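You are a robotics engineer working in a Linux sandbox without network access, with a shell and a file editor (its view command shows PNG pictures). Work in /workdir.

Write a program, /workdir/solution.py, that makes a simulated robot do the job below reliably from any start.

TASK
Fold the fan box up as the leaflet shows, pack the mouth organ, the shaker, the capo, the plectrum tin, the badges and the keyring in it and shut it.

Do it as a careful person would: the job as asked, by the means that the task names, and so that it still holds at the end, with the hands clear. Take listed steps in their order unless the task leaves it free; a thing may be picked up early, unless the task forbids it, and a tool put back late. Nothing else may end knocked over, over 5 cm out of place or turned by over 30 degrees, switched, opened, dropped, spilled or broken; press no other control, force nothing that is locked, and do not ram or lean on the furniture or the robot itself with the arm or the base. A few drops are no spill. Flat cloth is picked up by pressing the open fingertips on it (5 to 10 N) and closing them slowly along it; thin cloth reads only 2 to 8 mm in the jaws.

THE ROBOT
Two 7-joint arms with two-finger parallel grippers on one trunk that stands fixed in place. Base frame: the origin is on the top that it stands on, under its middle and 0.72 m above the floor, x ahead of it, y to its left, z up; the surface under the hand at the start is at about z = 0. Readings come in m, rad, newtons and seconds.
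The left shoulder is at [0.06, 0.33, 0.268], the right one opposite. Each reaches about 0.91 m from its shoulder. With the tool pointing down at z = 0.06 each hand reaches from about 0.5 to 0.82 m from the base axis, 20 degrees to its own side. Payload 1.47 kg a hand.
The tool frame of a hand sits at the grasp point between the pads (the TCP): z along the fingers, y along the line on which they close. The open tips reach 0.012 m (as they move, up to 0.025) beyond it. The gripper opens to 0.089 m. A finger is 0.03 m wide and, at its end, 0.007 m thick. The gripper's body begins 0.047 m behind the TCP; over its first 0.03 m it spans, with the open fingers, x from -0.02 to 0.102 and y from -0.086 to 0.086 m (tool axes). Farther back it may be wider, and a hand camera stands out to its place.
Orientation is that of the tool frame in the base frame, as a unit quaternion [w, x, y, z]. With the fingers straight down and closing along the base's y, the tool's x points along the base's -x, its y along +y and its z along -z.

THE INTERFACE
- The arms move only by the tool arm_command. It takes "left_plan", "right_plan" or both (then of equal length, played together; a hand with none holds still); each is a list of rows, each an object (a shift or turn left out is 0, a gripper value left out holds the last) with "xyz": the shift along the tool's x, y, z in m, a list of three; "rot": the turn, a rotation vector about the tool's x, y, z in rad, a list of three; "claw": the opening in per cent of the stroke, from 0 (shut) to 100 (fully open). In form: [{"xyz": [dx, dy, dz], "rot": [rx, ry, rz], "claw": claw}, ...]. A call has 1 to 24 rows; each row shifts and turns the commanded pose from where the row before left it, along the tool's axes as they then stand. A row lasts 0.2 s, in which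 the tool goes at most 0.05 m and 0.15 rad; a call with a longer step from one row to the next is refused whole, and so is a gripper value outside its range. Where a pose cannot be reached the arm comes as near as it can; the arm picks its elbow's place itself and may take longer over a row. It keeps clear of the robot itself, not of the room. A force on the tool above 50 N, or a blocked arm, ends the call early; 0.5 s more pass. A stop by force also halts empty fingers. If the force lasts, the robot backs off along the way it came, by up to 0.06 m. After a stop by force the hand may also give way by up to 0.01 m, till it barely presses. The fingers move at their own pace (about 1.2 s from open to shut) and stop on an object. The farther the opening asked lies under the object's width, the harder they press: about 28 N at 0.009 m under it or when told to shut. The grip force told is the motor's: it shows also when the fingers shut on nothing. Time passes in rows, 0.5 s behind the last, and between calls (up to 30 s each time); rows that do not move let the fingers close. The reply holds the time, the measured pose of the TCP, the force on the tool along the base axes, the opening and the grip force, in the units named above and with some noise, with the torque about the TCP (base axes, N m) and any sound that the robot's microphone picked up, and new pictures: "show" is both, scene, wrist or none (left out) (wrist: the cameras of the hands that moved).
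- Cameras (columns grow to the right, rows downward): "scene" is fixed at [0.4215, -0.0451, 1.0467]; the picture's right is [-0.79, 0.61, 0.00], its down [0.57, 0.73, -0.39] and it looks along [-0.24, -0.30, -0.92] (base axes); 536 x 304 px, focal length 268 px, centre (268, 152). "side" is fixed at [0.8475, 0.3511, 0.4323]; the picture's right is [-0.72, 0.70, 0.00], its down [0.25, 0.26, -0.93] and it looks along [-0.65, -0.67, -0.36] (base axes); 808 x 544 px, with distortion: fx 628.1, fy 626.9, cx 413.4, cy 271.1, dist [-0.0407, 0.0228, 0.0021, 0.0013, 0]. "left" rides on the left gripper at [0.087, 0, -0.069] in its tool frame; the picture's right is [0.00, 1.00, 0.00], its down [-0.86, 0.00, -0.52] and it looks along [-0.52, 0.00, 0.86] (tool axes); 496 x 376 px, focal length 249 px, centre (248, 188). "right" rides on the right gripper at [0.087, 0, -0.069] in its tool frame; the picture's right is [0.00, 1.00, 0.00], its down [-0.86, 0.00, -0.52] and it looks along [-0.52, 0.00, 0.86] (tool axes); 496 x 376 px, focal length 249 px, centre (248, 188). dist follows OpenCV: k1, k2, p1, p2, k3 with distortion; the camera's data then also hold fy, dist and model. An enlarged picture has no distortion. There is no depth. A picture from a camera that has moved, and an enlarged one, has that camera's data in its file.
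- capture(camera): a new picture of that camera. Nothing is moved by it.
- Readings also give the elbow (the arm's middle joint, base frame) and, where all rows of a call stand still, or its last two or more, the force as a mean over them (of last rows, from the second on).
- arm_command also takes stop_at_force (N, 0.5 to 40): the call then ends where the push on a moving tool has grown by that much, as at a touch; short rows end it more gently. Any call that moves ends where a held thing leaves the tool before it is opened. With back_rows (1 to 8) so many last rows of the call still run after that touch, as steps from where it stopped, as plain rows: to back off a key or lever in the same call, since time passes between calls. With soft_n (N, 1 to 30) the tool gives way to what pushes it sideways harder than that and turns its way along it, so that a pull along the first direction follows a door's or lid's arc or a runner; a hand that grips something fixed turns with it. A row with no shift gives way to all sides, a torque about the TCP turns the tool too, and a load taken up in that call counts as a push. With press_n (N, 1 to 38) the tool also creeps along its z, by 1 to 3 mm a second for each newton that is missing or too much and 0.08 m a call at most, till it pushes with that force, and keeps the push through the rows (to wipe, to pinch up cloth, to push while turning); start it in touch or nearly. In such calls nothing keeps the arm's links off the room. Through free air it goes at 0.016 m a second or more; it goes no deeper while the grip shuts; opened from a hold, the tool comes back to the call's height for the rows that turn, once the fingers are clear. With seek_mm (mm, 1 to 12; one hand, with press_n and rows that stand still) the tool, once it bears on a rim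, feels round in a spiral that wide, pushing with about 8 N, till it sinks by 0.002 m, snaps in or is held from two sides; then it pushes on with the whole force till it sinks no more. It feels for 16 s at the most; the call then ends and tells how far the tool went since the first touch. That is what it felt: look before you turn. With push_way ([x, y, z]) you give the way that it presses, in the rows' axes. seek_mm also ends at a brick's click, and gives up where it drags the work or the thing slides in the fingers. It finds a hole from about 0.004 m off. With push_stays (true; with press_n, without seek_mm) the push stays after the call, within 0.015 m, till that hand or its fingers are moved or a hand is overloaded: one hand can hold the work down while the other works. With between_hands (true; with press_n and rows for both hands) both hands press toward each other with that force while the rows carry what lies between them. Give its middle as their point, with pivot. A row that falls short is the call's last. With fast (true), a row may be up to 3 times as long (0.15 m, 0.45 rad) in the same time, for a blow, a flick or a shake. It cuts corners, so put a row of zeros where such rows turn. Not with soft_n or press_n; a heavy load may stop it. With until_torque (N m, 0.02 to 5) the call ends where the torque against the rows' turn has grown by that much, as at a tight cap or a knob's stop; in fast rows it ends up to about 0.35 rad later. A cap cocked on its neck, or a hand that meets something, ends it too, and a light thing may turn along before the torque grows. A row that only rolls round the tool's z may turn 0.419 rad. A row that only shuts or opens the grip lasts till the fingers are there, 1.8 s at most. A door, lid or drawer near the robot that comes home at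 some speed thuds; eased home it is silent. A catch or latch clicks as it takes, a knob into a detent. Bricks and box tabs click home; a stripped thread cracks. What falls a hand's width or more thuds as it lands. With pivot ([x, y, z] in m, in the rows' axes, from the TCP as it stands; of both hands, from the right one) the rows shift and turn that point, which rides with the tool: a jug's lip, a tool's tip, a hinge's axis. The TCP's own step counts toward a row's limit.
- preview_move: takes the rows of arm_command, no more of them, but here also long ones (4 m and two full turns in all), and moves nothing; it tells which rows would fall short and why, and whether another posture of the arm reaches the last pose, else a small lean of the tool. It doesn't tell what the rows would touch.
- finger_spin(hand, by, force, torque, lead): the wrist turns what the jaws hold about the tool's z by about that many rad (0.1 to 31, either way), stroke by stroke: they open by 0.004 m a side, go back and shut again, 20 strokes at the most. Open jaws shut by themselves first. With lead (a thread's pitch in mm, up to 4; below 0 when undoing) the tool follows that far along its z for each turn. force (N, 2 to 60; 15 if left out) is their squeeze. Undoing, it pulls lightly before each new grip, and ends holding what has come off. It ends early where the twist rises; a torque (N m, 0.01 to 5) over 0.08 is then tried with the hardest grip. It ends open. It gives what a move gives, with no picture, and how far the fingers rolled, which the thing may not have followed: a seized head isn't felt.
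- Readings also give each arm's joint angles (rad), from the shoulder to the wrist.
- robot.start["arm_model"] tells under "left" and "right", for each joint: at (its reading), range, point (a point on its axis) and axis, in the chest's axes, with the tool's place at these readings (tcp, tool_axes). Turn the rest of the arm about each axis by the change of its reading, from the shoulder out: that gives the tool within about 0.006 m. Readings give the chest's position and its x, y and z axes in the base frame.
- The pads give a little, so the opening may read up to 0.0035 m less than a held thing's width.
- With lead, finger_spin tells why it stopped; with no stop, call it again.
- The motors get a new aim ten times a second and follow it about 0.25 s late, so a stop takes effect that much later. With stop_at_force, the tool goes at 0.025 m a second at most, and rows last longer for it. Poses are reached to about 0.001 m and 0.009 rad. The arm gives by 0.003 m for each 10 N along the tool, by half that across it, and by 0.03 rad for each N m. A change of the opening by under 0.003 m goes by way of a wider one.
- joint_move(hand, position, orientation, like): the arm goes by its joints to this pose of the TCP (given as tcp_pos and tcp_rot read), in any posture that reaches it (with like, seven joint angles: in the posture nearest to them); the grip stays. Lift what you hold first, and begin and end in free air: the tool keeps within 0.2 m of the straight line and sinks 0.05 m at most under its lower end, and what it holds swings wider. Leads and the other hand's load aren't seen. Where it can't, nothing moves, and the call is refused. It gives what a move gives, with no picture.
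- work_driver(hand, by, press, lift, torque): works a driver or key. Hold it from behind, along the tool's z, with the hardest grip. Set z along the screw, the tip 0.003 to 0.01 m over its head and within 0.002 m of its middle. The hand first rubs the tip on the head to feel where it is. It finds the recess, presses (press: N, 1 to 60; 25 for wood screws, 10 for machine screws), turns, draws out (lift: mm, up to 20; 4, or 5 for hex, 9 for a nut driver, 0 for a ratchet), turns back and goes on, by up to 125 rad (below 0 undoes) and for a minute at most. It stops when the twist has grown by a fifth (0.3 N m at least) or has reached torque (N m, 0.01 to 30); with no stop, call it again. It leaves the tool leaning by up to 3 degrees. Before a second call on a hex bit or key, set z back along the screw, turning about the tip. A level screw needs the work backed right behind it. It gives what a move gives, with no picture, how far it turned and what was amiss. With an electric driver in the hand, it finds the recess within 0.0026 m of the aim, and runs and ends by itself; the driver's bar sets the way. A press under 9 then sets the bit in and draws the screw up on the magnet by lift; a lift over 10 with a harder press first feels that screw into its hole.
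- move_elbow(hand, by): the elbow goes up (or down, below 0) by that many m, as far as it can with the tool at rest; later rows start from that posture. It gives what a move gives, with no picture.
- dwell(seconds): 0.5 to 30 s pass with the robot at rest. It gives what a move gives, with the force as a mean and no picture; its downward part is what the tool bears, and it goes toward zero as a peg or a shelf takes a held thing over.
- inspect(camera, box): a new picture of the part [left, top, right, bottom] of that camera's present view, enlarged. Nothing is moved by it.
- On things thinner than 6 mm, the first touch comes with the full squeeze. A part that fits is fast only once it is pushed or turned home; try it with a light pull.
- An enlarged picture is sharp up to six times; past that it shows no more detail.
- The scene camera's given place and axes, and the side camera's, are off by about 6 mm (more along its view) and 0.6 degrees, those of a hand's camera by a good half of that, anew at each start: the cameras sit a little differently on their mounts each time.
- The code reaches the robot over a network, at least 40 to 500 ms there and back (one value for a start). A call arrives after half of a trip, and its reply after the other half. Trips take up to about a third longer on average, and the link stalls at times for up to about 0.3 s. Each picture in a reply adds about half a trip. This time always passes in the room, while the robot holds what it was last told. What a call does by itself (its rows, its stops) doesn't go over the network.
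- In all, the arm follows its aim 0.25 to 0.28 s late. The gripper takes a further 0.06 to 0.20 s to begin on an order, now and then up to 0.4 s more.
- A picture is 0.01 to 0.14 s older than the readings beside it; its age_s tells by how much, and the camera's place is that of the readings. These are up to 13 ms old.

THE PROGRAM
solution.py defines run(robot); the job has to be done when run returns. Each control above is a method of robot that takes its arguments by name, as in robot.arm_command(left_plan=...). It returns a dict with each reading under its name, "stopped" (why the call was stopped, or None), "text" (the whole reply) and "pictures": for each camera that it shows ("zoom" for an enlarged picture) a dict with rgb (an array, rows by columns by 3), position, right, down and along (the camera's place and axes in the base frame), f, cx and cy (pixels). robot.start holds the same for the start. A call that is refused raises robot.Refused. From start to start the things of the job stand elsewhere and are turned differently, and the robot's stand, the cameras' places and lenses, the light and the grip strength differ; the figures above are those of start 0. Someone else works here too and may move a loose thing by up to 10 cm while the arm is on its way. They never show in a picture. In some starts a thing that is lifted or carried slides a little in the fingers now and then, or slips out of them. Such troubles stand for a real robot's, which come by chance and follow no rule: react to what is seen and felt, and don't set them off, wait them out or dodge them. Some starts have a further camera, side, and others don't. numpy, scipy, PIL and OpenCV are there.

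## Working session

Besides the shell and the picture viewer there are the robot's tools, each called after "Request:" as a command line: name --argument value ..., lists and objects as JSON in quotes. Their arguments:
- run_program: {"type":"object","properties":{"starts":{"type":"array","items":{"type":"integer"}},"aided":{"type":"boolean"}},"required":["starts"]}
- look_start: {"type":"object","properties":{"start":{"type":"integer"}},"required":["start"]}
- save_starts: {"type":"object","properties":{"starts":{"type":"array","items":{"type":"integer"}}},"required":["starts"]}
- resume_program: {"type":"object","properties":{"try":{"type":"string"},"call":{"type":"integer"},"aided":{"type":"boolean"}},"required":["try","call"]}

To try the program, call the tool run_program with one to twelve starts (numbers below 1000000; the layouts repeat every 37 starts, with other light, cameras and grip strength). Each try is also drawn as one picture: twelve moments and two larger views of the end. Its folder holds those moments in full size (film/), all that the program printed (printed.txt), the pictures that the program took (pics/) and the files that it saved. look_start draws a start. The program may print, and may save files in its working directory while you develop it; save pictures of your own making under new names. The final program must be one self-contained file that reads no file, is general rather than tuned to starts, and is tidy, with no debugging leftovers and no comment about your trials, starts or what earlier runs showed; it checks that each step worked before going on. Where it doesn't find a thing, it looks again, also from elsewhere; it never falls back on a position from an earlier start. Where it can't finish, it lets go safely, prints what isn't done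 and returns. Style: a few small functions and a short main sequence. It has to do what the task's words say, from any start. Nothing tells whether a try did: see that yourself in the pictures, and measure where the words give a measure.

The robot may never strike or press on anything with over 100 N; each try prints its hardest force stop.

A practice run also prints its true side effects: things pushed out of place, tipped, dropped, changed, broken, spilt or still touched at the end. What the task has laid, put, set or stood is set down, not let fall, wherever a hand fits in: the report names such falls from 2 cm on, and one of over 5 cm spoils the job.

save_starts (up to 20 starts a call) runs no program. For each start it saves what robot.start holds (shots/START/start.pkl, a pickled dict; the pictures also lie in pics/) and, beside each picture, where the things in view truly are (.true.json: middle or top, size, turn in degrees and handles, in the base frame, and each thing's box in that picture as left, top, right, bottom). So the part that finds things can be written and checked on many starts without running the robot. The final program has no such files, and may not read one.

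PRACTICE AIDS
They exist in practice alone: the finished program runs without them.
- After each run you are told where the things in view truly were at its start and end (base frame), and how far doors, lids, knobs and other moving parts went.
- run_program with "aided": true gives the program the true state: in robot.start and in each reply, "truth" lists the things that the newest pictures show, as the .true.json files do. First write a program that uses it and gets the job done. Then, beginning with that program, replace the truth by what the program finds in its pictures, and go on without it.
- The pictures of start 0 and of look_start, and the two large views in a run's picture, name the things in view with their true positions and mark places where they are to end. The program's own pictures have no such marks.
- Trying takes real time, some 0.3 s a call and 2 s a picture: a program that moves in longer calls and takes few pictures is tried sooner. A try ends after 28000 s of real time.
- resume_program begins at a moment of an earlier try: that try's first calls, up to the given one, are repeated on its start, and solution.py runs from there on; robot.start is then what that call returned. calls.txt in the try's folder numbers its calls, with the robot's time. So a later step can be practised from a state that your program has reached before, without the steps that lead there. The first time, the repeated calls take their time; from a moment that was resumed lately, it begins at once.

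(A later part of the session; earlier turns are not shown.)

Request:
run_program --starts '[1,2,3,5,7,9,10,11,18,13,14,19]' --aided true

```text
start 1: the program ran to its end; ended at 1345 s after 735 calls; force stops 0; side effects: none; picture: runs/065_start1/film.png
truly, at the start (base frame, m): fan box middle [0.26, 0.195, 0.002], turned 38.0 degrees; mouth organ middle [0.286, -0.175, 0.019], turned -155.0 degrees; fan box inside top [0.259, 0.197, 0.003], turned 38.0 degrees; shaker middle [0.348, -0.323, 0.018], turned -154.0 degrees; capo middle [0.317, -0.249, 0.017], turned -159.0 degrees; plectrum tin middle [0.185, -0.218, 0.016], turned -160.0 degrees; badges middle [0.247, -0.365, 0.017], turned -157.0 degrees; keyring middle [0.216, -0.292, 0.018], turned -153.0 degrees; fan box inner wall middle [0.368, 0.058, 0.002], turned to 0.0 degrees (shut 90.0, open 0.0); fan box wall top middle [0.35, 0.081, 0.002], turned to -0.0 degrees (shut 90.0, open 0.0); fan box right front ear middle [0.428, 0.179, 0.002], turned to -0.0 degrees (shut 90.0, open 0.0); gift board middle [0.276, -0.266, 0.004], turned -157.0 degrees; fan box front wall middle [0.332, 0.103, 0.002], turned to -0.0 degrees (shut 90.0, open 0.0); fan box left front ear middle [0.237, 0.027, 0.002], turned to -0.0 degrees (shut 90.0, open 0.0); fan box right side middle [0.355, 0.271, 0.002], turned to 0.0 degrees (shut 90.0, open 0.0)
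truly, at the end (base frame, m): fan box middle [0.36, 0.04, 0.002], turned -1.0 degrees; mouth organ middle [0.302, 0.068, 0.014], turned -91.0 degrees; fan box inside top [0.36, 0.042, 0.003], turned -1.0 degrees; shaker middle [0.359, 0.001, 0.013], turned -90.0 degrees; capo middle [0.353, 0.082, 0.012], turned -90.0 degrees; plectrum tin middle [0.413, 0.001, 0.011], turned 89.0 degrees; badges middle [0.412, 0.076, 0.012], turned 23.0 degrees; keyring middle [0.304, -0.015, 0.013], turned -91.0 degrees; fan box wall top middle [0.359, -0.049, 0.053], turned to 80.9 degrees (shut 90.0, open 0.0); fan box lid middle [0.36, 0.047, 0.05], turned to 93.7 degrees (shut 90.0, open 0.0); fan box inner wall middle [0.359, -0.045, 0.029], turned to 98.2 degrees (shut 90.0, open 0.0); fan box lid flap middle [0.359, -0.04, 0.027], turned to 86.1 degrees (shut 90.0, open 0.0); fan box front wall middle [0.359, -0.052, 0.027], turned to 89.5 degrees (shut 90.0, open 0.0); fan box right front ear middle [0.426, -0.049, 0.027], turned to 89.6 degrees (shut 90.0, open 0.0); fan box back wall middle [0.361, 0.133, 0.027], turned to 87.7 degrees (shut 90.0, open 0.0); fan box right lid wing middle [0.448, 0.043, 0.031], turned to 99.9 degrees (shut 90.0, open 0.0)
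truly, parts that move: fan box inner wall turns from 90 (shut) to 0 (open) degrees: 0 at the start, -1.6 to 110.6 on the way, 98.2 at the end; fan box wall top turns from 90 (shut) to 0 (open) degrees: -0 at the start, -0 to 97.5 on the way, 80.9 at the end; fan box right front ear turns from 90 (shut) to 0 (open) degrees: -0 at the start, -78.8 to 160.4 on the way, 89.6 at the end; fan box front wall turns from 90 (shut) to 0 (open) degrees: -0 at the start, -0.1 to 90.6 on the way, 89.5 at the end; fan box left front ear turns from 90 (shut) to 0 (open) degrees: -0 at the start, -78.9 to 159.9 on the way, 89.6 at the end; fan box right side turns from 90 (shut) to 0 (open) degrees: 0 at the start, 0 to 161.4 on the way, 89.8 at the end; fan box right back ear turns from 90 (shut) to 0 (open) degrees: 0 at the start, -78.8 to 165.7 on the way, 89.5 at the end; fan box right lid wing turns from 90 (shut) to 0 (open) degrees: 0 at the start, 0 to 172 on the way, 99.9 at the end
t1345 n735 END real 1804

start 2: the program ran to its end; ended at 1421 s after 723 calls; force stops 0; side effects: none; picture: runs/065_start2/film.png
truly, at the start (base frame, m): fan box middle [0.267, 0.189, 0.002], turned 11.0 degrees; mouth organ middle [0.315, -0.187, 0.019], turned 178.0 degrees; fan box inside top [0.266, 0.19, 0.003], turned 11.0 degrees; shaker middle [0.304, -0.346, 0.018], turned 179.0 degrees; capo middle [0.31, -0.267, 0.017], turned 174.0 degrees; plectrum tin middle [0.205, -0.179, 0.016], turned 173.0 degrees; badges middle [0.194, -0.339, 0.017], turned 176.0 degrees; keyring middle [0.2, -0.259, 0.018], turned -180.0 degrees; fan box inner wall middle [0.299, 0.017, 0.002], turned to 0.0 degrees (shut 90.0, open 0.0); fan box wall top middle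 [0.293, 0.045, 0.002], turned to -0.0 degrees (shut 90.0, open 0.0); fan box right front ear middle [0.408, 0.096, 0.002], turned to -0.0 degrees (shut 90.0, open 0.0); fan box front wall middle [0.288, 0.073, 0.002], turned to -0.0 degrees (shut 90.0, open 0.0); fan box left front ear middle [0.168, 0.051, 0.002], turned to -0.0 degrees (shut 90.0, open 0.0); gift board middle [0.265, -0.264, 0.004], turned 176.0 degrees; fan box right side middle [0.387, 0.211, 0.002], turned to 0.0 degrees (shut 90.0, open 0.0); fan box left side middle [0.147, 0.166, 0.002], turned to 0.0 degrees (shut 90.0, open 0.0)
truly, at the end (base frame, m): fan box middle [0.377, -0.015, 0.002], turned 2.0 degrees; mouth organ middle [0.319, 0.01, 0.014], turned -87.0 degrees; fan box inside top [0.377, -0.013, 0.003], turned 2.0 degrees; shaker middle [0.379, -0.054, 0.013], turned -87.0 degrees; capo middle [0.368, 0.027, 0.012], turned 92.0 degrees; plectrum tin middle [0.431, -0.058, 0.011], turned -88.0 degrees; badges middle [0.426, 0.024, 0.012], turned -47.0 degrees; keyring middle [0.323, -0.068, 0.013], turned -88.0 degrees; fan box wall top middle [0.38, -0.104, 0.053], turned to 81.1 degrees (shut 90.0, open 0.0); fan box lid middle [0.377, -0.008, 0.05], turned to 93.7 degrees (shut 90.0, open 0.0); fan box inner wall middle [0.38, -0.1, 0.029], turned to 98.0 degrees (shut 90.0, open 0.0); fan box lid flap middle [0.38, -0.095, 0.027], turned to 86.1 degrees (shut 90.0, open 0.0); fan box front wall middle [0.381, -0.107, 0.027], turned to 89.5 degrees (shut 90.0, open 0.0); fan box right front ear middle [0.448, -0.101, 0.027], turned to 89.6 degrees (shut 90.0, open 0.0); fan box right lid wing middle [0.465, -0.008, 0.031], turned to 100.9 degrees (shut 90.0, open 0.0);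 fan box back wall middle [0.374, 0.078, 0.027], turned to 87.7 degrees (shut 90.0, open 0.0)
truly, parts that move: fan box inner wall turns from 90 (shut) to 0 (open) degrees: 0 at the start, 0 to 110.2 on the way, 98 at the end; fan box wall top turns from 90 (shut) to 0 (open) degrees: -0 at the start, -0 to 97.7 on the way, 81.1 at the end; fan box right front ear turns from 90 (shut) to 0 (open) degrees: -0 at the start, -78.9 to 164.2 on the way, 89.6 at the end; fan box front wall turns from 90 (shut) to 0 (open) degrees: -0 at the start, -0 to 90.6 on the way, 89.5 at the end; fan box left front ear turns from 90 (shut) to 0 (open) degrees: -0 at the start, -78.9 to 155 on the way, 89.6 at the end; fan box right side turns from 90 (shut) to 0 (open) degrees: 0 at the start, 0 to 161.4 on the way, 90.2 at the end; fan box left side turns from 90 (shut) to 0 (open) degrees: 0 at the start, 0 to 161.5 on the way, 90 at the end; fan box right lid wing turns from 90 (shut) to 0 (open) degrees: 0 at the start, 0 to 172 on the way, 100.9 at the end
t1420 n723 END real 1874

start 3: the program ran to its end; ended at 1740 s after 809 calls; force stops 0; side effects: none; picture: runs/065_start3/film.png
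truly, at the start (base frame, m): fan box middle [0.213, 0.114, 0.002], turned 8.0 degrees; mouth organ middle [0.344, -0.306, 0.019], turned 74.0 degrees; fan box inside top [0.212, 0.115, 0.003], turned 8.0 degrees; shaker middle [0.192, -0.257, 0.018], turned 75.0 degrees; capo middle [0.268, -0.282, 0.017], turned 70.0 degrees; plectrum tin middle [0.378, -0.201, 0.016], turned 69.0 degrees; badges middle [0.226, -0.152, 0.017], turned 72.0 degrees; keyring middle [0.302, -0.177, 0.018], turned 76.0 degrees; fan box right front ear middle [0.349, 0.013, 0.002], turned to -0.0 degrees (shut 90.0, open 0.0); fan box right side middle [0.334, 0.13, 0.002], turned to 0.0 degrees (shut 90.0, open 0.0); gift board middle [0.282, -0.239, 0.004], turned 72.0 degrees; fan box inner wall middle [0.235, -0.059, 0.002], turned to -0.0 degrees (shut 90.0, open 0.0); fan box wall top middle [0.232, -0.031, 0.002], turned to -0.0 degrees (shut 90.0, open 0.0); fan box front wall middle [0.228, -0.002, 0.002], turned to -0.0 degrees (shut 90.0, open 0.0); fan box right back ear middle [0.318, 0.246, 0.002], turned to 0.0 degrees (shut 90.0, open 0.0)
truly, at the end (base frame, m): fan box middle [0.361, 0.038, 0.002], turned -9.0 degrees; mouth organ middle [0.308, 0.074, 0.014], turned 82.0 degrees; fan box inside top [0.361, 0.039, 0.003], turned -9.0 degrees; shaker middle [0.353, -0.003, 0.013], turned 81.0 degrees; capo middle [0.361, 0.083, 0.012], turned 81.0 degrees; plectrum tin middle [0.405, -0.009, 0.011], turned 80.0 degrees; badges middle [0.416, 0.063, 0.012], turned 158.0 degrees; keyring middle [0.297, -0.007, 0.013], turned 81.0 degrees; fan box wall top middle [0.346, -0.05, 0.053], turned to 80.8 degrees (shut 90.0, open 0.0); fan box lid middle [0.362, 0.045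, 0.05], turned to 94.0 degrees (shut 90.0, open 0.0); fan box inner wall middle [0.347, -0.046, 0.029], turned to 98.3 degrees (shut 90.0, open 0.0); fan box lid flap middle [0.348, -0.041, 0.026], turned to 85.8 degrees (shut 90.0, open 0.0); fan box front wall middle [0.346, -0.053, 0.027], turned to 89.5 degrees (shut 90.0, open 0.0); fan box right front ear middle [0.413, -0.06, 0.027], turned to 89.6 degrees (shut 90.0, open 0.0); fan box right lid wing middle [0.448, 0.028, 0.03], turned to 101.2 degrees (shut 90.0, open 0.0); fan box back wall middle [0.375, 0.129, 0.027], turned to 87.7 degrees (shut 90.0, open 0.0)
truly, parts that move: fan box right front ear turns from 90 (shut) to 0 (open) degrees: -0 at the start, -78.9 to 161.2 on the way, 89.6 at the end; fan box right side turns from 90 (shut) to 0 (open) degrees: 0 at the start, 0 to 161.3 on the way, 90 at the end; fan box inner wall turns from 90 (shut) to 0 (open) degrees: -0 at the start, -1.4 to 109.9 on the way, 98.3 at the end; fan box wall top turns from 90 (shut) to 0 (open) degrees: -0 at the start, -0 to 97.6 on the way, 80.8 at the end; fan box front wall turns from 90 (shut) to 0 (open) degrees: -0 at the start, -1 to 90.6 on the way, 89.5 at the end; fan box right back ear turns from 90 (shut) to 0 (open) degrees: 0 at the start, -78.8 to 164 on the way, 89.5 at the end; fan box right lid wing turns from 90 (shut) to 0 (open) degrees: 0 at the start, 0 to 172 on the way, 101.2 at the end; fan box lid flap turns from 90 (shut) to 0 (open) degrees: 0 at the start, 0 to 103.2 on the way, 85.8 at the end
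t1739 n809 END real 2095

start 5: the program ran to its end; ended at 1524 s after 758 calls; force stops 0; side effects: none; picture: runs/065_start5/film.png
truly, at the start (base frame, m): fan box middle [0.303, 0.154, 0.002], turned 46.0 degrees; mouth organ middle [0.35, -0.128, 0.019], turned 179.0 degrees; fan box inside top [0.301, 0.155, 0.003], turned 46.0 degrees; shaker middle [0.342, -0.288, 0.018], turned -180.0 degrees; capo middle [0.346, -0.208, 0.017], turned 175.0 degrees; plectrum tin middle [0.24, -0.123, 0.016], turned 174.0 degrees; badges middle [0.232, -0.282, 0.017], turned 177.0 degrees; keyring middle [0.236, -0.203, 0.018], turned -179.0 degrees; fan box inner wall middle [0.428, 0.033, 0.002], turned to 0.0 degrees (shut 90.0, open 0.0); fan box wall top middle [0.408, 0.053, 0.002], turned to -0.0 degrees (shut 90.0, open 0.0); fan box front wall middle [0.387, 0.073, 0.002], turned to -0.0 degrees (shut 90.0, open 0.0); fan box right front ear middle [0.472, 0.16, 0.002], turned to -0.0 degrees (shut 90.0, open 0.0); fan box left front ear middle [0.303, -0.015, 0.002], turned to -0.0 degrees (shut 90.0, open 0.0); fan box right side middle [0.387, 0.242, 0.002], turned to 0.0 degrees (shut 90.0, open 0.0); fan box left side middle [0.218, 0.066, 0.002], turned to 0.0 degrees (shut 90.0, open 0.0); gift board middle [0.301, -0.206, 0.004], turned 177.0 degrees
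truly, at the end (base frame, m): fan box middle [0.391, 0.073, 0.002], turned 27.0 degrees; mouth organ middle [0.329, 0.07, 0.014], turned 117.0 degrees; fan box inside top [0.39, 0.075, 0.003], turned 27.0 degrees; shaker middle [0.407, 0.038, 0.013], turned -62.0 degrees; capo middle [0.365, 0.108, 0.012], turned 117.0 degrees; plectrum tin middle [0.455, 0.063, 0.011], turned 117.0 degrees; badges middle [0.42, 0.129, 0.012], turned -23.0 degrees; keyring middle [0.364, -0.001, 0.013], turned 117.0 degrees; fan box wall top middle [0.431, -0.006, 0.053], turned to 81.2 degrees (shut 90.0, open 0.0); fan box lid middle [0.388, 0.08, 0.051], turned to 93.5 degrees (shut 90.0, open 0.0); fan box left front ear middle [0.371, -0.036, 0.027], turned to 89.6 degrees (shut 90.0, open 0.0); fan box inner wall middle [0.429, -0.002, 0.028], turned to 97.9 degrees (shut 90.0, open 0.0); fan box lid flap middle [0.427, 0.002, 0.028], turned to 86.3 degrees (shut 90.0, open 0.0); fan box front wall middle [0.433, -0.009, 0.027], turned to 89.5 degrees (shut 90.0, open 0.0); fan box left lid wing middle [0.31, 0.037, 0.031], turned to 100.1 degrees (shut 90.0, open 0.0); fan box left side middle [0.305, 0.03, 0.027], turned to 89.6 degrees (shut 90.0, open 0.0)
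truly, parts that move: fan box inner wall turns from 90 (shut) to 0 (open) degrees: 0 at the start, 0 to 108.8 on the way, 97.9 at the end; fan box wall top turns from 90 (shut) to 0 (open) degrees: -0 at the start, -0 to 97.4 on the way, 81.2 at the end; fan box front wall turns from 90 (shut) to 0 (open) degrees: -0 at the start, -0.1 to 90.5 on the way, 89.5 at the end; fan box right front ear turns from 90 (shut) to 0 (open) degrees: -0 at the start, -78.5 to 160.7 on the way, 89.6 at the end; fan box left front ear turns from 90 (shut) to 0 (open) degrees: -0 at the start, -78.9 to 161.1 on the way, 89.6 at the end; fan box right side turns from 90 (shut) to 0 (open) degrees: 0 at the start, 0 to 161.1 on the way, 89.9 at the end; fan box left side turns from 90 (shut) to 0 (open) degrees: 0 at the start, 0 to 161.3 on the way, 89.6 at the end; fan box right lid wing turns from 90 (shut) to 0 (open) degrees: 0 at the start, 0 to 172 on the way, 99.8 at the end
t1523 n758 END real 1953

start 7: the program ran to its end; ended at 1298 s after 599 calls; force stops 0; side effects: none; picture: runs/065_start7/film.png
truly, at the start (base frame, m): fan box middle [0.294, 0.227, 0.002], turned 34.0 degrees; mouth organ middle [0.414, -0.222, 0.019], turned 73.0 degrees; fan box inside top [0.293, 0.228, 0.003], turned 34.0 degrees; shaker middle [0.263, -0.171, 0.018], turned 74.0 degrees; capo middle [0.338, -0.197, 0.017], turned 69.0 degrees; plectrum tin middle [0.45, -0.118, 0.016], turned 68.0 degrees; badges middle [0.298, -0.067, 0.017], turned 71.0 degrees; keyring middle [0.374, -0.092, 0.018], turned 75.0 degrees; gift board middle [0.353, -0.154, 0.004], turned 71.0 degrees; fan box front wall middle [0.359, 0.13, 0.002], turned to -0.0 degrees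 (shut 90.0, open 0.0); fan box wall top middle [0.375, 0.106, 0.002], turned to -0.0 degrees (shut 90.0, open 0.0); fan box inner wall middle [0.391, 0.082, 0.002], turned to 0.0 degrees (shut 90.0, open 0.0); fan box right front ear middle [0.461, 0.197, 0.002], turned to -0.0 degrees (shut 90.0, open 0.0); fan box left front ear middle [0.258, 0.061, 0.002], turned to -0.0 degrees (shut 90.0, open 0.0); fan box right side middle [0.395, 0.295, 0.002], turned to 0.0 degrees (shut 90.0, open 0.0); fan box left side middle [0.193, 0.159, 0.002], turned to 0.0 degrees (shut 90.0, open 0.0)
truly, at the end (base frame, m): fan box middle [0.38, 0.241, 0.002], turned 133.0 degrees; mouth organ middle [0.414, -0.222, 0.019], turned 73.0 degrees; fan box inside top [0.379, 0.24, 0.003], turned 133.0 degrees; shaker middle [0.263, -0.171, 0.018], turned 74.0 degrees; capo middle [0.338, -0.197, 0.017], turned 69.0 degrees; plectrum tin middle [0.45, -0.118, 0.016], turned 68.0 degrees; badges middle [0.298, -0.067, 0.017], turned 71.0 degrees; keyring middle [0.374, -0.092, 0.018], turned 75.0 degrees; fan box right front ear middle [0.398, 0.351, 0.027], turned to 89.6 degrees (shut 90.0, open 0.0); fan box wall top middle [0.444, 0.302, 0.053], turned to 81.8 degrees (shut 90.0, open 0.0); fan box right side middle [0.314, 0.311, 0.027], turned to 89.9 degrees (shut 90.0, open 0.0); fan box inner wall middle [0.441, 0.299, 0.028], turned to 97.4 degrees (shut 90.0, open 0.0); fan box front wall middle [0.447, 0.304, 0.027], turned to 89.5 degrees (shut 90.0, open 0.0); fan box right back ear middle [0.268, 0.229, 0.027], turned to 87.9 degrees (shut 90.0, open 0.0); fan box left front ear middle [0.49, 0.253, 0.027], turned to 89.6 degrees (shut 90.0, open 0.0)
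truly, parts that move: fan box front wall turns from 90 (shut) to 0 (open) degrees: -0 at the start, -0.6 to 90.6 on the way, 89.5 at the end; fan box wall top turns from 90 (shut) to 0 (open) degrees: -0 at the start, -0 to 98.2 on the way, 81.8 at the end; fan box inner wall turns from 90 (shut) to 0 (open) degrees: 0 at the start, -1 to 109.3 on the way, 97.4 at the end; fan box right front ear turns from 90 (shut) to 0 (open) degrees: -0 at the start, -78.8 to 160.8 on the way, 89.6 at the end; fan box left front ear turns from 90 (shut) to 0 (open) degrees: -0 at the start, -78.9 to 162 on the way, 89.6 at the end; fan box right side turns from 90 (shut) to 0 (open) degrees: 0 at the start, 0 to 161.2 on the way, 89.9 at the end; fan box left side turns from 90 (shut) to 0 (open) degrees: 0 at the start, 0 to 161.5 on the way, 89.9 at the end; fan box right lid wing turns from 90 (shut) to 0 (open) degrees: 0 at the start, 0 to 172 on the way, 100.6 at the end
Stopped, because there is no place at which the arms have room for the back wall. Not done: back wall, mouth organ, shaker, capo, plectrum tin, badges, keyring, lid.
t1298 n599 END real 1886

start 9: the program ran to its end; ended at 1464 s after 757 calls; force stops 0; side effects: none; picture: runs/065_start9/film.png
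truly, at the start (base frame, m): fan box middle [0.231, -0.08, 0.002], turned 22.0 degrees; mouth organ middle [0.274, -0.486, 0.019], turned 167.0 degrees; fan box inside top [0.23, -0.078, 0.003], turned 22.0 degrees; shaker middle [0.232, -0.64, 0.018], turned 168.0 degrees; capo middle [0.253, -0.563, 0.017], turned 163.0 degrees; plectrum tin middle [0.168, -0.457, 0.016], turned 162.0 degrees; badges middle [0.126, -0.612, 0.017], turned 165.0 degrees; keyring middle [0.147, -0.534, 0.018], turned 169.0 degrees; fan box right side middle [0.345, -0.035, 0.002], turned to 0.0 degrees (shut 90.0, open 0.0); fan box right front ear middle [0.388, -0.144, 0.002], turned to -0.0 degrees (shut 90.0, open 0.0); fan box right back ear middle [0.301, 0.074, 0.002], turned to 0.0 degrees (shut 90.0, open 0.0); fan box front wall middle [0.274, -0.189, 0.002], turned to -0.0 degrees (shut 90.0, open 0.0); fan box wall top middle [0.285, -0.216, 0.002], turned to -0.0 degrees (shut 90.0, open 0.0); fan box inner wall middle [0.296, -0.242, 0.002], turned to 0.0 degrees (shut 90.0, open 0.0); fan box back wall middle [0.188, 0.029, 0.002], turned to -0.0 degrees (shut 90.0, open 0.0); gift board middle [0.209, -0.551, 0.004], turned 165.0 degrees
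truly, at the end (base frame, m): fan box middle [0.334, -0.004, 0.002], turned 0.0 degrees; mouth organ middle [0.273, 0.022, 0.014], turned 93.0 degrees; fan box inside top [0.334, -0.002, 0.003], turned 0.0 degrees; shaker middle [0.334, -0.041, 0.013], turned -90.0 degrees; capo middle [0.325, 0.038, 0.012], turned -90.0 degrees; plectrum tin middle [0.385, -0.044, 0.011], turned 90.0 degrees; badges middle [0.38, 0.033, 0.012], turned -15.0 degrees; keyring middle [0.277, -0.055, 0.013], turned -90.0 degrees; fan box wall top middle [0.334, -0.092, 0.053], turned to 80.9 degrees (shut 90.0, open 0.0); fan box lid middle [0.334, 0.003, 0.05], turned to 93.9 degrees (shut 90.0, open 0.0); fan box inner wall middle [0.334, -0.088, 0.029], turned to 98.2 degrees (shut 90.0, open 0.0); fan box lid flap middle [0.334, -0.084, 0.027], turned to 85.9 degrees (shut 90.0, open 0.0); fan box front wall middle [0.334, -0.095, 0.027], turned to 89.5 degrees (shut 90.0, open 0.0); fan box right front ear middle [0.401, -0.092, 0.027], turned to 89.6 degrees (shut 90.0, open 0.0); fan box left front ear middle [0.267, -0.092, 0.027], turned to 89.6 degrees (shut 90.0, open 0.0); fan box back wall middle [0.334, 0.089, 0.027], turned to 87.7 degrees (shut 90.0, open 0.0)
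truly, parts that move: fan box right side turns from 90 (shut) to 0 (open) degrees: 0 at the start, 0 to 161.4 on the way, 90 at the end; fan box right front ear turns from 90 (shut) to 0 (open) degrees: -0 at the start, -78.8 to 160.6 on the way, 89.6 at the end; fan box right back ear turns from 90 (shut) to 0 (open) degrees: 0 at the start, -78.8 to 164 on the way, 89.5 at the end; fan box front wall turns from 90 (shut) to 0 (open) degrees: -0 at the start, -0.9 to 90.6 on the way, 89.5 at the end; fan box wall top turns from 90 (shut) to 0 (open) degrees: -0 at the start, -0.9 to 97.5 on the way, 80.9 at the end; fan box inner wall turns from 90 (shut) to 0 (open) degrees: 0 at the start, -1.6 to 110.5 on the way, 98.2 at the end; fan box back wall turns from 90 (shut) to 0 (open) degrees: -0 at the start, -0.2 to 90.5 on the way, 87.7 at the end; fan box right lid wing turns from 90 (shut) to 0 (open) degrees: 0 at the start, 0 to 172 on the way, 100.5 at the end
t1463 n757 END real 1867

start 10: the program ran to its end; ended at 2776 s after 1030 calls; force stops 0; side effects: none; picture: runs/065_start10/film.png
truly, at the start (base frame, m): fan box middle [0.21, 0.159, 0.002], turned 166.0 degrees; mouth organ middle [0.23, 0.663, 0.019], turned 174.0 degrees; fan box inside top [0.21, 0.157, 0.003], turned 166.0 degrees; shaker middle [0.207, 0.505, 0.018], turned 175.0 degrees; capo middle [0.219, 0.584, 0.017], turned 170.0 degrees; plectrum tin middle [0.122, 0.679, 0.016], turned 169.0 degrees; badges middle [0.098, 0.521, 0.017], turned 172.0 degrees; keyring middle [0.11, 0.6, 0.018], turned 176.0 degrees; box leaflet middle [0.504, -0.025, 0.133], turned -90.0 degrees; gift board middle [0.174, 0.591, 0.004], turned 172.0 degrees; fan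 box left back ear middle [0.3, 0.016, 0.002], turned to 0.0 degrees (shut 90.0, open 0.0); fan box left side middle [0.329, 0.13, 0.002], turned to 0.0 degrees (shut 90.0, open 0.0); fan box left lid wing middle [0.263, -0.094, 0.002], turned to 0.0 degrees (shut 90.0, open 0.0); fan box left front ear middle [0.357, 0.244, 0.002], turned to -0.0 degrees (shut 90.0, open 0.0); fan box back wall middle [0.182, 0.045, 0.002], turned to -0.0 degrees (shut 90.0, open 0.0); lead tester power switch middle [0.426, 0.878, 0.122], turned to -0.0 degrees (shut 0.0, open 50.0)
truly, at the end (base frame, m): fan box middle [0.22, -0.001, 0.002], turned -159.0 degrees; mouth organ middle [0.452, 0.296, 0.011], turned 139.0 degrees; fan box inside top [0.22, -0.003, 0.003], turned -159.0 degrees; shaker middle [0.207, 0.505, 0.018], turned 175.0 degrees; capo middle [0.219, 0.584, 0.017], turned 170.0 degrees; plectrum tin middle [0.122, 0.679, 0.016], turned 169.0 degrees; badges middle [0.098, 0.521, 0.017], turned 172.0 degrees; keyring middle [0.11, 0.6, 0.018], turned 176.0 degrees; fan box lid flap middle [0.325, -0.275, 0.129], turned to 43.9 degrees (shut 90.0, open 0.0); fan box right lid wing middle [0.211, -0.226, 0.083], turned to 101.1 degrees (shut 90.0, open 0.0); gift board middle [0.174, 0.591, 0.004], turned 172.0 degrees; patch chart middle [0.629, 0.52, 0.133], turned -90.0 degrees; fan box lid middle [0.296, -0.201, 0.064], turned to 8.8 degrees (shut 90.0, open 0.0); fan box left lid wing middle [0.376, -0.163, 0.083], turned to 101.8 degrees (shut 90.0, open 0.0)
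truly, parts that move: fan box left back ear turns from 90 (shut) to 0 (open) degrees: 0 at the start, -78.9 to 166 on the way, 89.6 at the end; fan box left side turns from 90 (shut) to 0 (open) degrees: 0 at the start, 0 to 161.5 on the way, 89.9 at the end; fan box left lid wing turns from 90 (shut) to 0 (open) degrees: 0 at the start, 0 to 172 on the way, 101.8 at the end; fan box left front ear turns from 90 (shut) to 0 (open) degrees: -0 at the start, -78.9 to 157.1 on the way, 89.6 at the end; fan box back wall turns from 90 (shut) to 0 (open) degrees: -0 at the start, -0.5 to 82.8 on the way, 21.8 at the end; lead tester power switch turns from 0 (shut) to 50 (open) degrees: -0 at the start, -0 to -0 on the way, -0 at the end; fan box lid turns from 90 (shut) to 0 (open) degrees: 0 at the start, -0.2 to 28.4 on the way, 8.8 at the end; fan box inner wall turns from 90 (shut) to 0 (open) degrees: -0 at the start, -1.6 to 110.3 on the way, 97.1 at the end
Stopped, because the mouth organ is not to be seen. Not done: mouth organ, shaker, capo, plectrum tin, badges, keyring, lid.
t2776 n1030 END real 3269

start 11: the program ran to its end; ended at 1514 s after 768 calls; force stops 0; side effects: none; picture: runs/065_start11/film.png
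truly, at the start (base frame, m): fan box middle [0.255, 0.014, 0.002], turned 9.0 degrees; mouth organ middle [0.225, -0.502, 0.019], turned -3.0 degrees; fan box inside top [0.254, 0.016, 0.003], turned 9.0 degrees; shaker middle [0.24, -0.343, 0.018], turned -2.0 degrees; capo middle [0.232, -0.422, 0.017], turned -7.0 degrees; plectrum tin middle [0.334, -0.512, 0.016], turned -8.0 degrees; badges middle [0.349, -0.353, 0.017], turned -5.0 degrees; keyring middle [0.342, -0.433, 0.018], turned -1.0 degrees; lead tester power switch middle [-0.075, -0.728, 0.122], turned to -0.0 degrees (shut 0.0, open 50.0); lead tester test button middle [-0.13, -0.8, 0.113], slid to -0.0 (shut 0.0, open 0.002); fan box right front ear middle [0.394, -0.082, 0.002], turned to -0.0 degrees (shut 90.0, open 0.0); fan box right side middle [0.375, 0.034, 0.002], turned to 0.0 degrees (shut 90.0, open 0.0); fan box right back ear middle [0.356, 0.149, 0.002], turned to 0.0 degrees (shut 90.0, open 0.0); fan box front wall middle [0.273, -0.102, 0.002], turned to -0.0 degrees (shut 90.0, open 0.0); fan box wall top middle [0.278, -0.13, 0.002], turned to -0.0 degrees (shut 90.0, open 0.0); fan box inner wall middle [0.283, -0.158, 0.002], turned to 0.0 degrees (shut 90.0, open 0.0)
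truly, at the end (base frame, m): fan box middle [0.339, -0.007, 0.002], turned -1.0 degrees; mouth organ middle [0.283, 0.019, 0.014], turned 89.0 degrees; fan box inside top [0.339, -0.005, 0.003], turned -1.0 degrees; shaker middle [0.338, -0.045, 0.013], turned 90.0 degrees; capo middle [0.333, 0.036, 0.012], turned -91.0 degrees; plectrum tin middle [0.392, -0.051, 0.011], turned 89.0 degrees; badges middle [0.39, 0.027, 0.012], turned 84.0 degrees; keyring middle [0.282, -0.06, 0.013], turned 90.0 degrees; fan box wall top middle [0.338, -0.095, 0.053], turned to 80.8 degrees (shut 90.0, open 0.0); fan box lid middle [0.339, 0.0, 0.05], turned to 93.8 degrees (shut 90.0, open 0.0); fan box inner wall middle [0.338, -0.092, 0.029], turned to 98.3 degrees (shut 90.0, open 0.0); fan box lid flap middle [0.338, -0.087, 0.027], turned to 86.0 degrees (shut 90.0, open 0.0); fan box front wall middle [0.338, -0.099, 0.027], turned to 89.5 degrees (shut 90.0, open 0.0); fan box right front ear middle [0.405, -0.096, 0.027], turned to 89.6 degrees (shut 90.0, open 0.0); fan box right lid wing middle [0.428, -0.004, 0.031], turned to 100.7 degrees (shut 90.0, open 0.0); fan box back wall middle [0.34, 0.086, 0.027], turned to 87.7 degrees (shut 90.0, open 0.0)
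truly, parts that move: lead tester power switch turns from 0 (shut) to 50 (open) degrees: -0 at the start, -0 to -0 on the way, -0 at the end; lead tester test button slides from 0 (shut) to 2 (open) mm: -0 at the start, -0 to -0 on the way, -0 at the end; fan box right front ear turns from 90 (shut) to 0 (open) degrees: -0 at the start, -78.9 to 162.9 on the way, 89.6 at the end; fan box right side turns from 90 (shut) to 0 (open) degrees: 0 at the start, 0 to 161.4 on the way, 90 at the end; fan box right back ear turns from 90 (shut) to 0 (open) degrees: 0 at the start, -78.9 to 166.5 on the way, 89.5 at the end; fan box front wall turns from 90 (shut) to 0 (open) degrees: -0 at the start, -1.2 to 90.6 on the way, 89.5 at the end; fan box wall top turns from 90 (shut) to 0 (open) degrees: -0 at the start, -0 to 97.6 on the way, 80.8 at the end; fan box inner wall turns from 90 (shut) to 0 (open) degrees: 0 at the start, -1.6 to 111.4 on the way, 98.3 at the end
t1514 n768 END real 2031

start 18: the program ran to its end; ended at 1683 s after 767 calls; force stops 0; side effects: none; picture: runs/065_start18/film.png
truly, at the start (base frame, m): fan box middle [0.163, -0.13, 0.002], turned 7.0 degrees; mouth organ middle [0.034, -0.544, 0.019], turned -96.0 degrees; fan box inside top [0.162, -0.129, 0.003], turned 7.0 degrees; shaker middle [0.192, -0.567, 0.018], turned -95.0 degrees; capo middle [0.113, -0.556, 0.017], turned -100.0 degrees; plectrum tin middle [0.018, -0.653, 0.016], turned -101.0 degrees; badges middle [0.176, -0.676, 0.017], turned -98.0 degrees; keyring middle [0.097, -0.664, 0.018], turned -94.0 degrees; lead tester power switch middle [-0.125, -0.878, 0.122], turned to -0.0 degrees (shut 0.0, open 50.0); gift board middle [0.107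, -0.6, 0.004], turned -98.0 degrees; fan box right side middle [0.284, -0.116, 0.002], turned to 0.0 degrees (shut 90.0, open 0.0); fan box right back ear middle [0.27, 0.0, 0.002], turned to 0.0 degrees (shut 90.0, open 0.0); fan box right front ear middle [0.297, -0.233, 0.002], turned to -0.0 degrees (shut 90.0, open 0.0); fan box right lid wing middle [0.247, 0.114, 0.002], turned to 0.0 degrees (shut 90.0, open 0.0); fan box back wall middle [0.149, -0.014, 0.002], turned to -0.0 degrees (shut 90.0, open 0.0); fan box front wall middle [0.176, -0.247, 0.002], turned to -0.0 degrees (shut 90.0, open 0.0)
truly, at the end (base frame, m): fan box middle [0.296, 0.037, 0.002], turned -2.0 degrees; mouth organ middle [0.238, 0.067, 0.014], turned -91.0 degrees; fan box inside top [0.296, 0.039, 0.003], turned -2.0 degrees; shaker middle [0.295, 0.0, 0.013], turned 90.0 degrees; capo middle [0.289, 0.081, 0.012], turned -92.0 degrees; plectrum tin middle [0.344, -0.008, 0.011], turned 88.0 degrees; badges middle [0.346, 0.073, 0.012], turned 35.0 degrees; keyring middle [0.238, -0.013, 0.013], turned 88.0 degrees; fan box wall top middle [0.294, -0.051, 0.053], turned to 81.5 degrees (shut 90.0, open 0.0); fan box lid middle [0.296, 0.045, 0.052], turned to 92.6 degrees (shut 90.0, open 0.0); fan box lid flap middle [0.294, -0.043, 0.031], turned to 87.2 degrees (shut 90.0, open 0.0); fan box inner wall middle [0.294, -0.047, 0.028], turned to 97.6 degrees (shut 90.0, open 0.0); fan box front wall middle [0.293, -0.054, 0.027], turned to 89.5 degrees (shut 90.0, open 0.0); fan box right front ear middle [0.361, -0.053, 0.027], turned to 89.6 degrees (shut 90.0, open 0.0); fan box right lid wing middle [0.384, 0.038, 0.033], turned to 101.6 degrees (shut 90.0, open 0.0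); fan box back wall middle [0.299, 0.13, 0.027], turned to 87.6 degrees (shut 90.0, open 0.0)
truly, parts that move: lead tester power switch turns from 0 (shut) to 50 (open) degrees: -0 at the start, -0 to -0 on the way, -0 at the end; fan box right side turns from 90 (shut) to 0 (open) degrees: 0 at the start, 0 to 161.4 on the way, 90.1 at the end; fan box right back ear turns from 90 (shut) to 0 (open) degrees: 0 at the start, -78.9 to 162.4 on the way, 89.5 at the end; fan box right front ear turns from 90 (shut) to 0 (open) degrees: -0 at the start, -78.8 to 160.5 on the way, 89.6 at the end; fan box right lid wing turns from 90 (shut) to 0 (open) degrees: 0 at the start, 0 to 172 on the way, 101.6 at the end; fan box back wall turns from 90 (shut) to 0 (open) degrees: -0 at the start, -0.5 to 90.5 on the way, 87.6 at the end; fan box front wall turns from 90 (shut) to 0 (open) degrees: -0 at the start, -0.1 to 90.6 on the way, 89.5 at the end; fan box inner wall turns from 90 (shut) to 0 (open) degrees: -0 at the start, -1.6 to 110.4 on the way, 97.6 at the end
t1682 n767 END real 2105

start 13: the program ran to its end; ended at 1712 s after 855 calls; force stops 0; side effects: none; picture: runs/065_start13/film.png
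truly, at the start (base frame, m): fan box middle [0.28, 0.147, 0.002], turned -31.0 degrees; mouth organ middle [0.329, -0.302, 0.019], turned 14.0 degrees; fan box inside top [0.281, 0.148, 0.003], turned -31.0 degrees; shaker middle [0.296, -0.146, 0.018], turned 15.0 degrees; capo middle [0.312, -0.224, 0.017], turned 10.0 degrees; plectrum tin middle [0.437, -0.279, 0.016], turned 9.0 degrees; badges middle [0.404, -0.123, 0.017], turned 12.0 degrees; keyring middle [0.42, -0.201, 0.018], turned 16.0 degrees; fan box right side middle [0.385, 0.084, 0.002], turned to 0.0 degrees (shut 90.0, open 0.0); fan box right front ear middle [0.324, -0.017, 0.002], turned to -0.0 degrees (shut 90.0, open 0.0); fan box right back ear middle [0.445, 0.183, 0.002], turned to 0.0 degrees (shut 90.0, open 0.0); gift board middle [0.356, -0.215, 0.004], turned 12.0 degrees; fan box front wall middle [0.22, 0.047, 0.002], turned to -0.0 degrees (shut 90.0, open 0.0); fan box wall top middle [0.205, 0.022, 0.002], turned to -0.0 degrees (shut 90.0, open 0.0); fan box inner wall middle [0.19, -0.002, 0.002], turned to -0.0 degrees (shut 90.0, open 0.0); fan box back wall middle [0.341, 0.247, 0.002], turned to -0.0 degrees (shut 90.0, open 0.0)
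truly, at the end (base frame, m): fan box middle [0.381, 0.079, 0.002], turned -34.0 degrees; mouth organ middle [0.347, 0.138, 0.014], turned -125.0 degrees; fan box inside top [0.382, 0.081, 0.003], turned -34.0 degrees; shaker middle [0.357, 0.054, 0.013], turned 55.0 degrees; capo middle [0.397, 0.121, 0.012], turned 56.0 degrees; plectrum tin middle [0.397, 0.012, 0.011], turned 55.0 degrees; badges middle [0.443, 0.08, 0.012], turned 68.0 degrees; keyring middle [0.306, 0.066, 0.013], turned 57.0 degrees; fan box wall top middle [0.331, 0.006, 0.053], turned to 80.8 degrees (shut 90.0, open 0.0); fan box lid middle [0.385, 0.085, 0.05], turned to 93.8 degrees (shut 90.0, open 0.0); fan box inner wall middle [0.333, 0.01, 0.029], turned to 98.3 degrees (shut 90.0, open 0.0); fan box lid flap middle [0.335, 0.013, 0.027], turned to 86.0 degrees (shut 90.0, open 0.0); fan box front wall middle [0.329, 0.004, 0.027], turned to 89.5 degrees (shut 90.0, open 0.0); fan box back wall middle [0.433, 0.156, 0.027], turned to 87.7 degrees (shut 90.0, open 0.0); fan box right lid wing middle [0.456, 0.033, 0.031], turned to 100.6 degrees (shut 90.0, open 0.0); fan box right front ear middle [0.386, -0.032, 0.027], turned to 89.6 degrees (shut 90.0, open 0.0)
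truly, parts that move: fan box right side turns from 90 (shut) to 0 (open) degrees: 0 at the start, 0 to 161.5 on the way, 89.9 at the end; fan box right front ear turns from 90 (shut) to 0 (open) degrees: -0 at the start, -78.8 to 154.8 on the way, 89.6 at the end; fan box right back ear turns from 90 (shut) to 0 (open) degrees: 0 at the start, -78.8 to 163.1 on the way, 89.5 at the end; fan box front wall turns from 90 (shut) to 0 (open) degrees: -0 at the start, -1.1 to 90.6 on the way, 89.5 at the end; fan box wall top turns from 90 (shut) to 0 (open) degrees: -0 at the start, -0 to 97.7 on the way, 80.8 at the end; fan box inner wall turns from 90 (shut) to 0 (open) degrees: -0 at the start, -1.6 to 110.4 on the way, 98.3 at the end; fan box back wall turns from 90 (shut) to 0 (open) degrees: -0 at the start, -1.3 to 90.5 on the way, 87.7 at the end; fan box left lid wing turns from 90 (shut) to 0 (open) degrees: 0 at the start, 0 to 172 on the way, 100.6 at the end
t1711 n855 END real 2124

start 14: the program ran to its end; ended at 1425 s after 756 calls; force stops 0; side effects: none; picture: runs/065_start14/film.png
truly, at the start (base frame, m): fan box middle [0.37, 0.24, 0.002], turned -1.0 degrees; mouth organ middle [0.216, -0.132, 0.019], turned -90.0 degrees; fan box inside top [0.37, 0.242, 0.003], turned -1.0 degrees; shaker middle [0.375, -0.139, 0.018], turned -89.0 degrees; capo middle [0.295, -0.135, 0.017], turned -94.0 degrees; plectrum tin middle [0.211, -0.242, 0.016], turned -95.0 degrees; badges middle [0.371, -0.248, 0.017], turned -92.0 degrees; keyring middle [0.291, -0.245, 0.018], turned -88.0 degrees; fan box wall top middle [0.367, 0.094, 0.002], turned to -0.0 degrees (shut 90.0, open 0.0); fan box front wall middle [0.368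, 0.123, 0.002], turned to -0.0 degrees (shut 90.0, open 0.0); fan box inner wall middle [0.367, 0.066, 0.002], turned to -0.0 degrees (shut 90.0, open 0.0); fan box right front ear middle [0.49, 0.121, 0.002], turned to -0.0 degrees (shut 90.0, open 0.0); fan box left front ear middle [0.246, 0.125, 0.002], turned to -0.0 degrees (shut 90.0, open 0.0); gift board middle [0.294, -0.18, 0.004], turned -92.0 degrees; fan box right side middle [0.492, 0.238, 0.002], turned to 0.0 degrees (shut 90.0, open 0.0); fan box left side middle [0.248, 0.242, 0.002], turned to 0.0 degrees (shut 90.0, open 0.0)
truly, at the end (base frame, m): fan box middle [0.396, 0.074, 0.002], turned 28.0 degrees; mouth organ middle [0.328, 0.072, 0.014], turned -62.0 degrees; fan box inside top [0.395, 0.075, 0.003], turned 28.0 degrees; shaker middle [0.41, 0.041, 0.013], turned -60.0 degrees; capo middle [0.365, 0.111, 0.012], turned -62.0 degrees; plectrum tin middle [0.457, 0.061, 0.011], turned 118.0 degrees; badges middle [0.423, 0.13, 0.012], turned -64.0 degrees; keyring middle [0.369, -0.001, 0.013], turned -61.0 degrees; fan box wall top middle [0.437, -0.004, 0.053], turned to 81.4 degrees (shut 90.0, open 0.0); fan box lid middle [0.392, 0.08, 0.05], turned to 93.9 degrees (shut 90.0, open 0.0); fan box left front ear middle [0.378, -0.036, 0.027], turned to 89.6 degrees (shut 90.0, open 0.0); fan box inner wall middle [0.435, -0.001, 0.028], turned to 97.7 degrees (shut 90.0, open 0.0); fan box front wall middle [0.439, -0.007, 0.027], turned to 89.5 degrees (shut 90.0, open 0.0); fan box lid flap middle [0.433, 0.003, 0.026], turned to 85.8 degrees (shut 90.0, open 0.0); fan box left lid wing middle [0.315, 0.036, 0.03], turned to 100.1 degrees (shut 90.0, open 0.0); fan box left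 side middle [0.31, 0.028, 0.027], turned to 89.5 degrees (shut 90.0, open 0.0)
truly, parts that move: fan box wall top turns from 90 (shut) to 0 (open) degrees: -0 at the start, -0 to 97.6 on the way, 81.4 at the end; fan box front wall turns from 90 (shut) to 0 (open) degrees: -0 at the start, -0.1 to 90.6 on the way, 89.5 at the end; fan box inner wall turns from 90 (shut) to 0 (open) degrees: -0 at the start, -0.4 to 109.9 on the way, 97.7 at the end; fan box right front ear turns from 90 (shut) to 0 (open) degrees: -0 at the start, -78.8 to 159.1 on the way, 89.6 at the end; fan box left front ear turns from 90 (shut) to 0 (open) degrees: -0 at the start, -78.8 to 158.2 on the way, 89.6 at the end; fan box right side turns from 90 (shut) to 0 (open) degrees: 0 at the start, 0 to 161.3 on the way, 89.9 at the end; fan box left side turns from 90 (shut) to 0 (open) degrees: 0 at the start, 0 to 161.3 on the way, 89.5 at the end; fan box lid turns from 90 (shut) to 0 (open) degrees: 0 at the start, 0 to 93.9 on the way, 93.9 at the end
t1425 n756 END real 1920

start 19: the program ran to its end; ended at 1710 s after 785 calls; force stops 0; side effects: none; picture: runs/065_start19/film.png
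truly, at the start (base frame, m): fan box middle [0.242, 0.218, 0.002], turned -163.0 degrees; mouth organ middle [0.288, 0.566, 0.019], turned 123.0 degrees; fan box inside top [0.243, 0.217, 0.003], turned -163.0 degrees; shaker middle [0.15, 0.485, 0.018], turned 124.0 degrees; capo middle [0.219, 0.526, 0.017], turned 119.0 degrees; plectrum tin middle [0.232, 0.661, 0.016], turned 118.0 degrees; badges middle [0.094, 0.58, 0.017], turned 121.0 degrees; keyring middle [0.163, 0.62, 0.018], turned 125.0 degrees; box leaflet middle [0.573, 0.023, 0.133], turned -104.0 degrees; fan box left lid wing middle [0.416, 0.028, 0.002], turned to 0.0 degrees (shut 90.0, open 0.0); fan box left back ear middle [0.393, 0.142, 0.002], turned to 0.0 degrees (shut 90.0, open 0.0); fan box lid middle [0.308, -0.001, 0.002], turned to 0.0 degrees (shut 90.0, open 0.0); fan box back wall middle [0.276, 0.106, 0.002], turned to -0.0 degrees (shut 90.0, open 0.0); fan box left side middle [0.359, 0.253, 0.002], turned to 0.0 degrees (shut 90.0, open 0.0); fan box lid flap middle [0.339, -0.104, 0.002], turned to 0.0 degrees (shut 90.0, open 0.0); gift board middle [0.196, 0.564, 0.004], turned 121.0 degrees
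truly, at the end (base frame, m): fan box middle [0.323, -0.076, 0.002], turned 157.0 degrees; mouth organ middle [0.366, -0.119, 0.014], turned 67.0 degrees; fan box inside top [0.322, -0.077, 0.003], turned 157.0 degrees; shaker middle [0.339, -0.037, 0.013], turned -112.0 degrees; capo middle [0.312, -0.116, 0.012], turned 68.0 degrees; plectrum tin middle [0.29, -0.02, 0.011], turned 68.0 degrees; badges middle [0.26, -0.086, 0.012], turned 5.0 degrees; keyring middle [0.397, -0.046, 0.013], turned 67.0 degrees; fan box wall top middle [0.357, 0.006, 0.053], turned to 81.6 degrees (shut 90.0, open 0.0); fan box lid middle [0.32, -0.082, 0.053], turned to 92.0 degrees (shut 90.0, open 0.0); fan box lid flap middle [0.353, -0.001, 0.033], turned to 87.6 degrees (shut 90.0, open 0.0); fan box inner wall middle [0.355, 0.003, 0.028], turned to 97.5 degrees (shut 90.0, open 0.0); fan box front wall middle [0.358, 0.009, 0.027], turned to 89.5 degrees (shut 90.0, open 0.0); fan box right lid wing middle [0.24, -0.045, 0.034], turned to 100.4 degrees (shut 90.0, open 0.0); fan box right side middle [0.234, -0.039, 0.027], turned to 89.9 degrees (shut 90.0, open 0.0); fan box left front ear middle [0.419, -0.02, 0.027], turned to 89.6 degrees (shut 90.0, open 0.0)
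truly, parts that move: fan box left lid wing turns from 90 (shut) to 0 (open) degrees: 0 at the start, 0 to 172 on the way, 100.9 at the end; fan box left back ear turns from 90 (shut) to 0 (open) degrees: 0 at the start, -78.9 to 165.3 on the way, 89.4 at the end; fan box lid turns from 90 (shut) to 0 (open) degrees: 0 at the start, -0.2 to 92 on the way, 92 at the end; fan box back wall turns from 90 (shut) to 0 (open) degrees: -0 at the start, -0.4 to 90.5 on the way, 87.5 at the end; fan box left side turns from 90 (shut) to 0 (open) degrees: 0 at the start, 0 to 161.3 on the way, 89.5 at the end; fan box lid flap turns from 90 (shut) to 0 (open) degrees: 0 at the start, -0.1 to 101.2 on the way, 87.6 at the end; fan box right lid wing turns from 90 (shut) to 0 (open) degrees: 0 at the start, 0 to 172 on the way, 100.4 at the end; fan box left front ear turns from 90 (shut) to 0 (open) degrees: -0 at the start, -78.9 to 156.5 on the way, 89.6 at the end
t1709 n785 END real 2219
```

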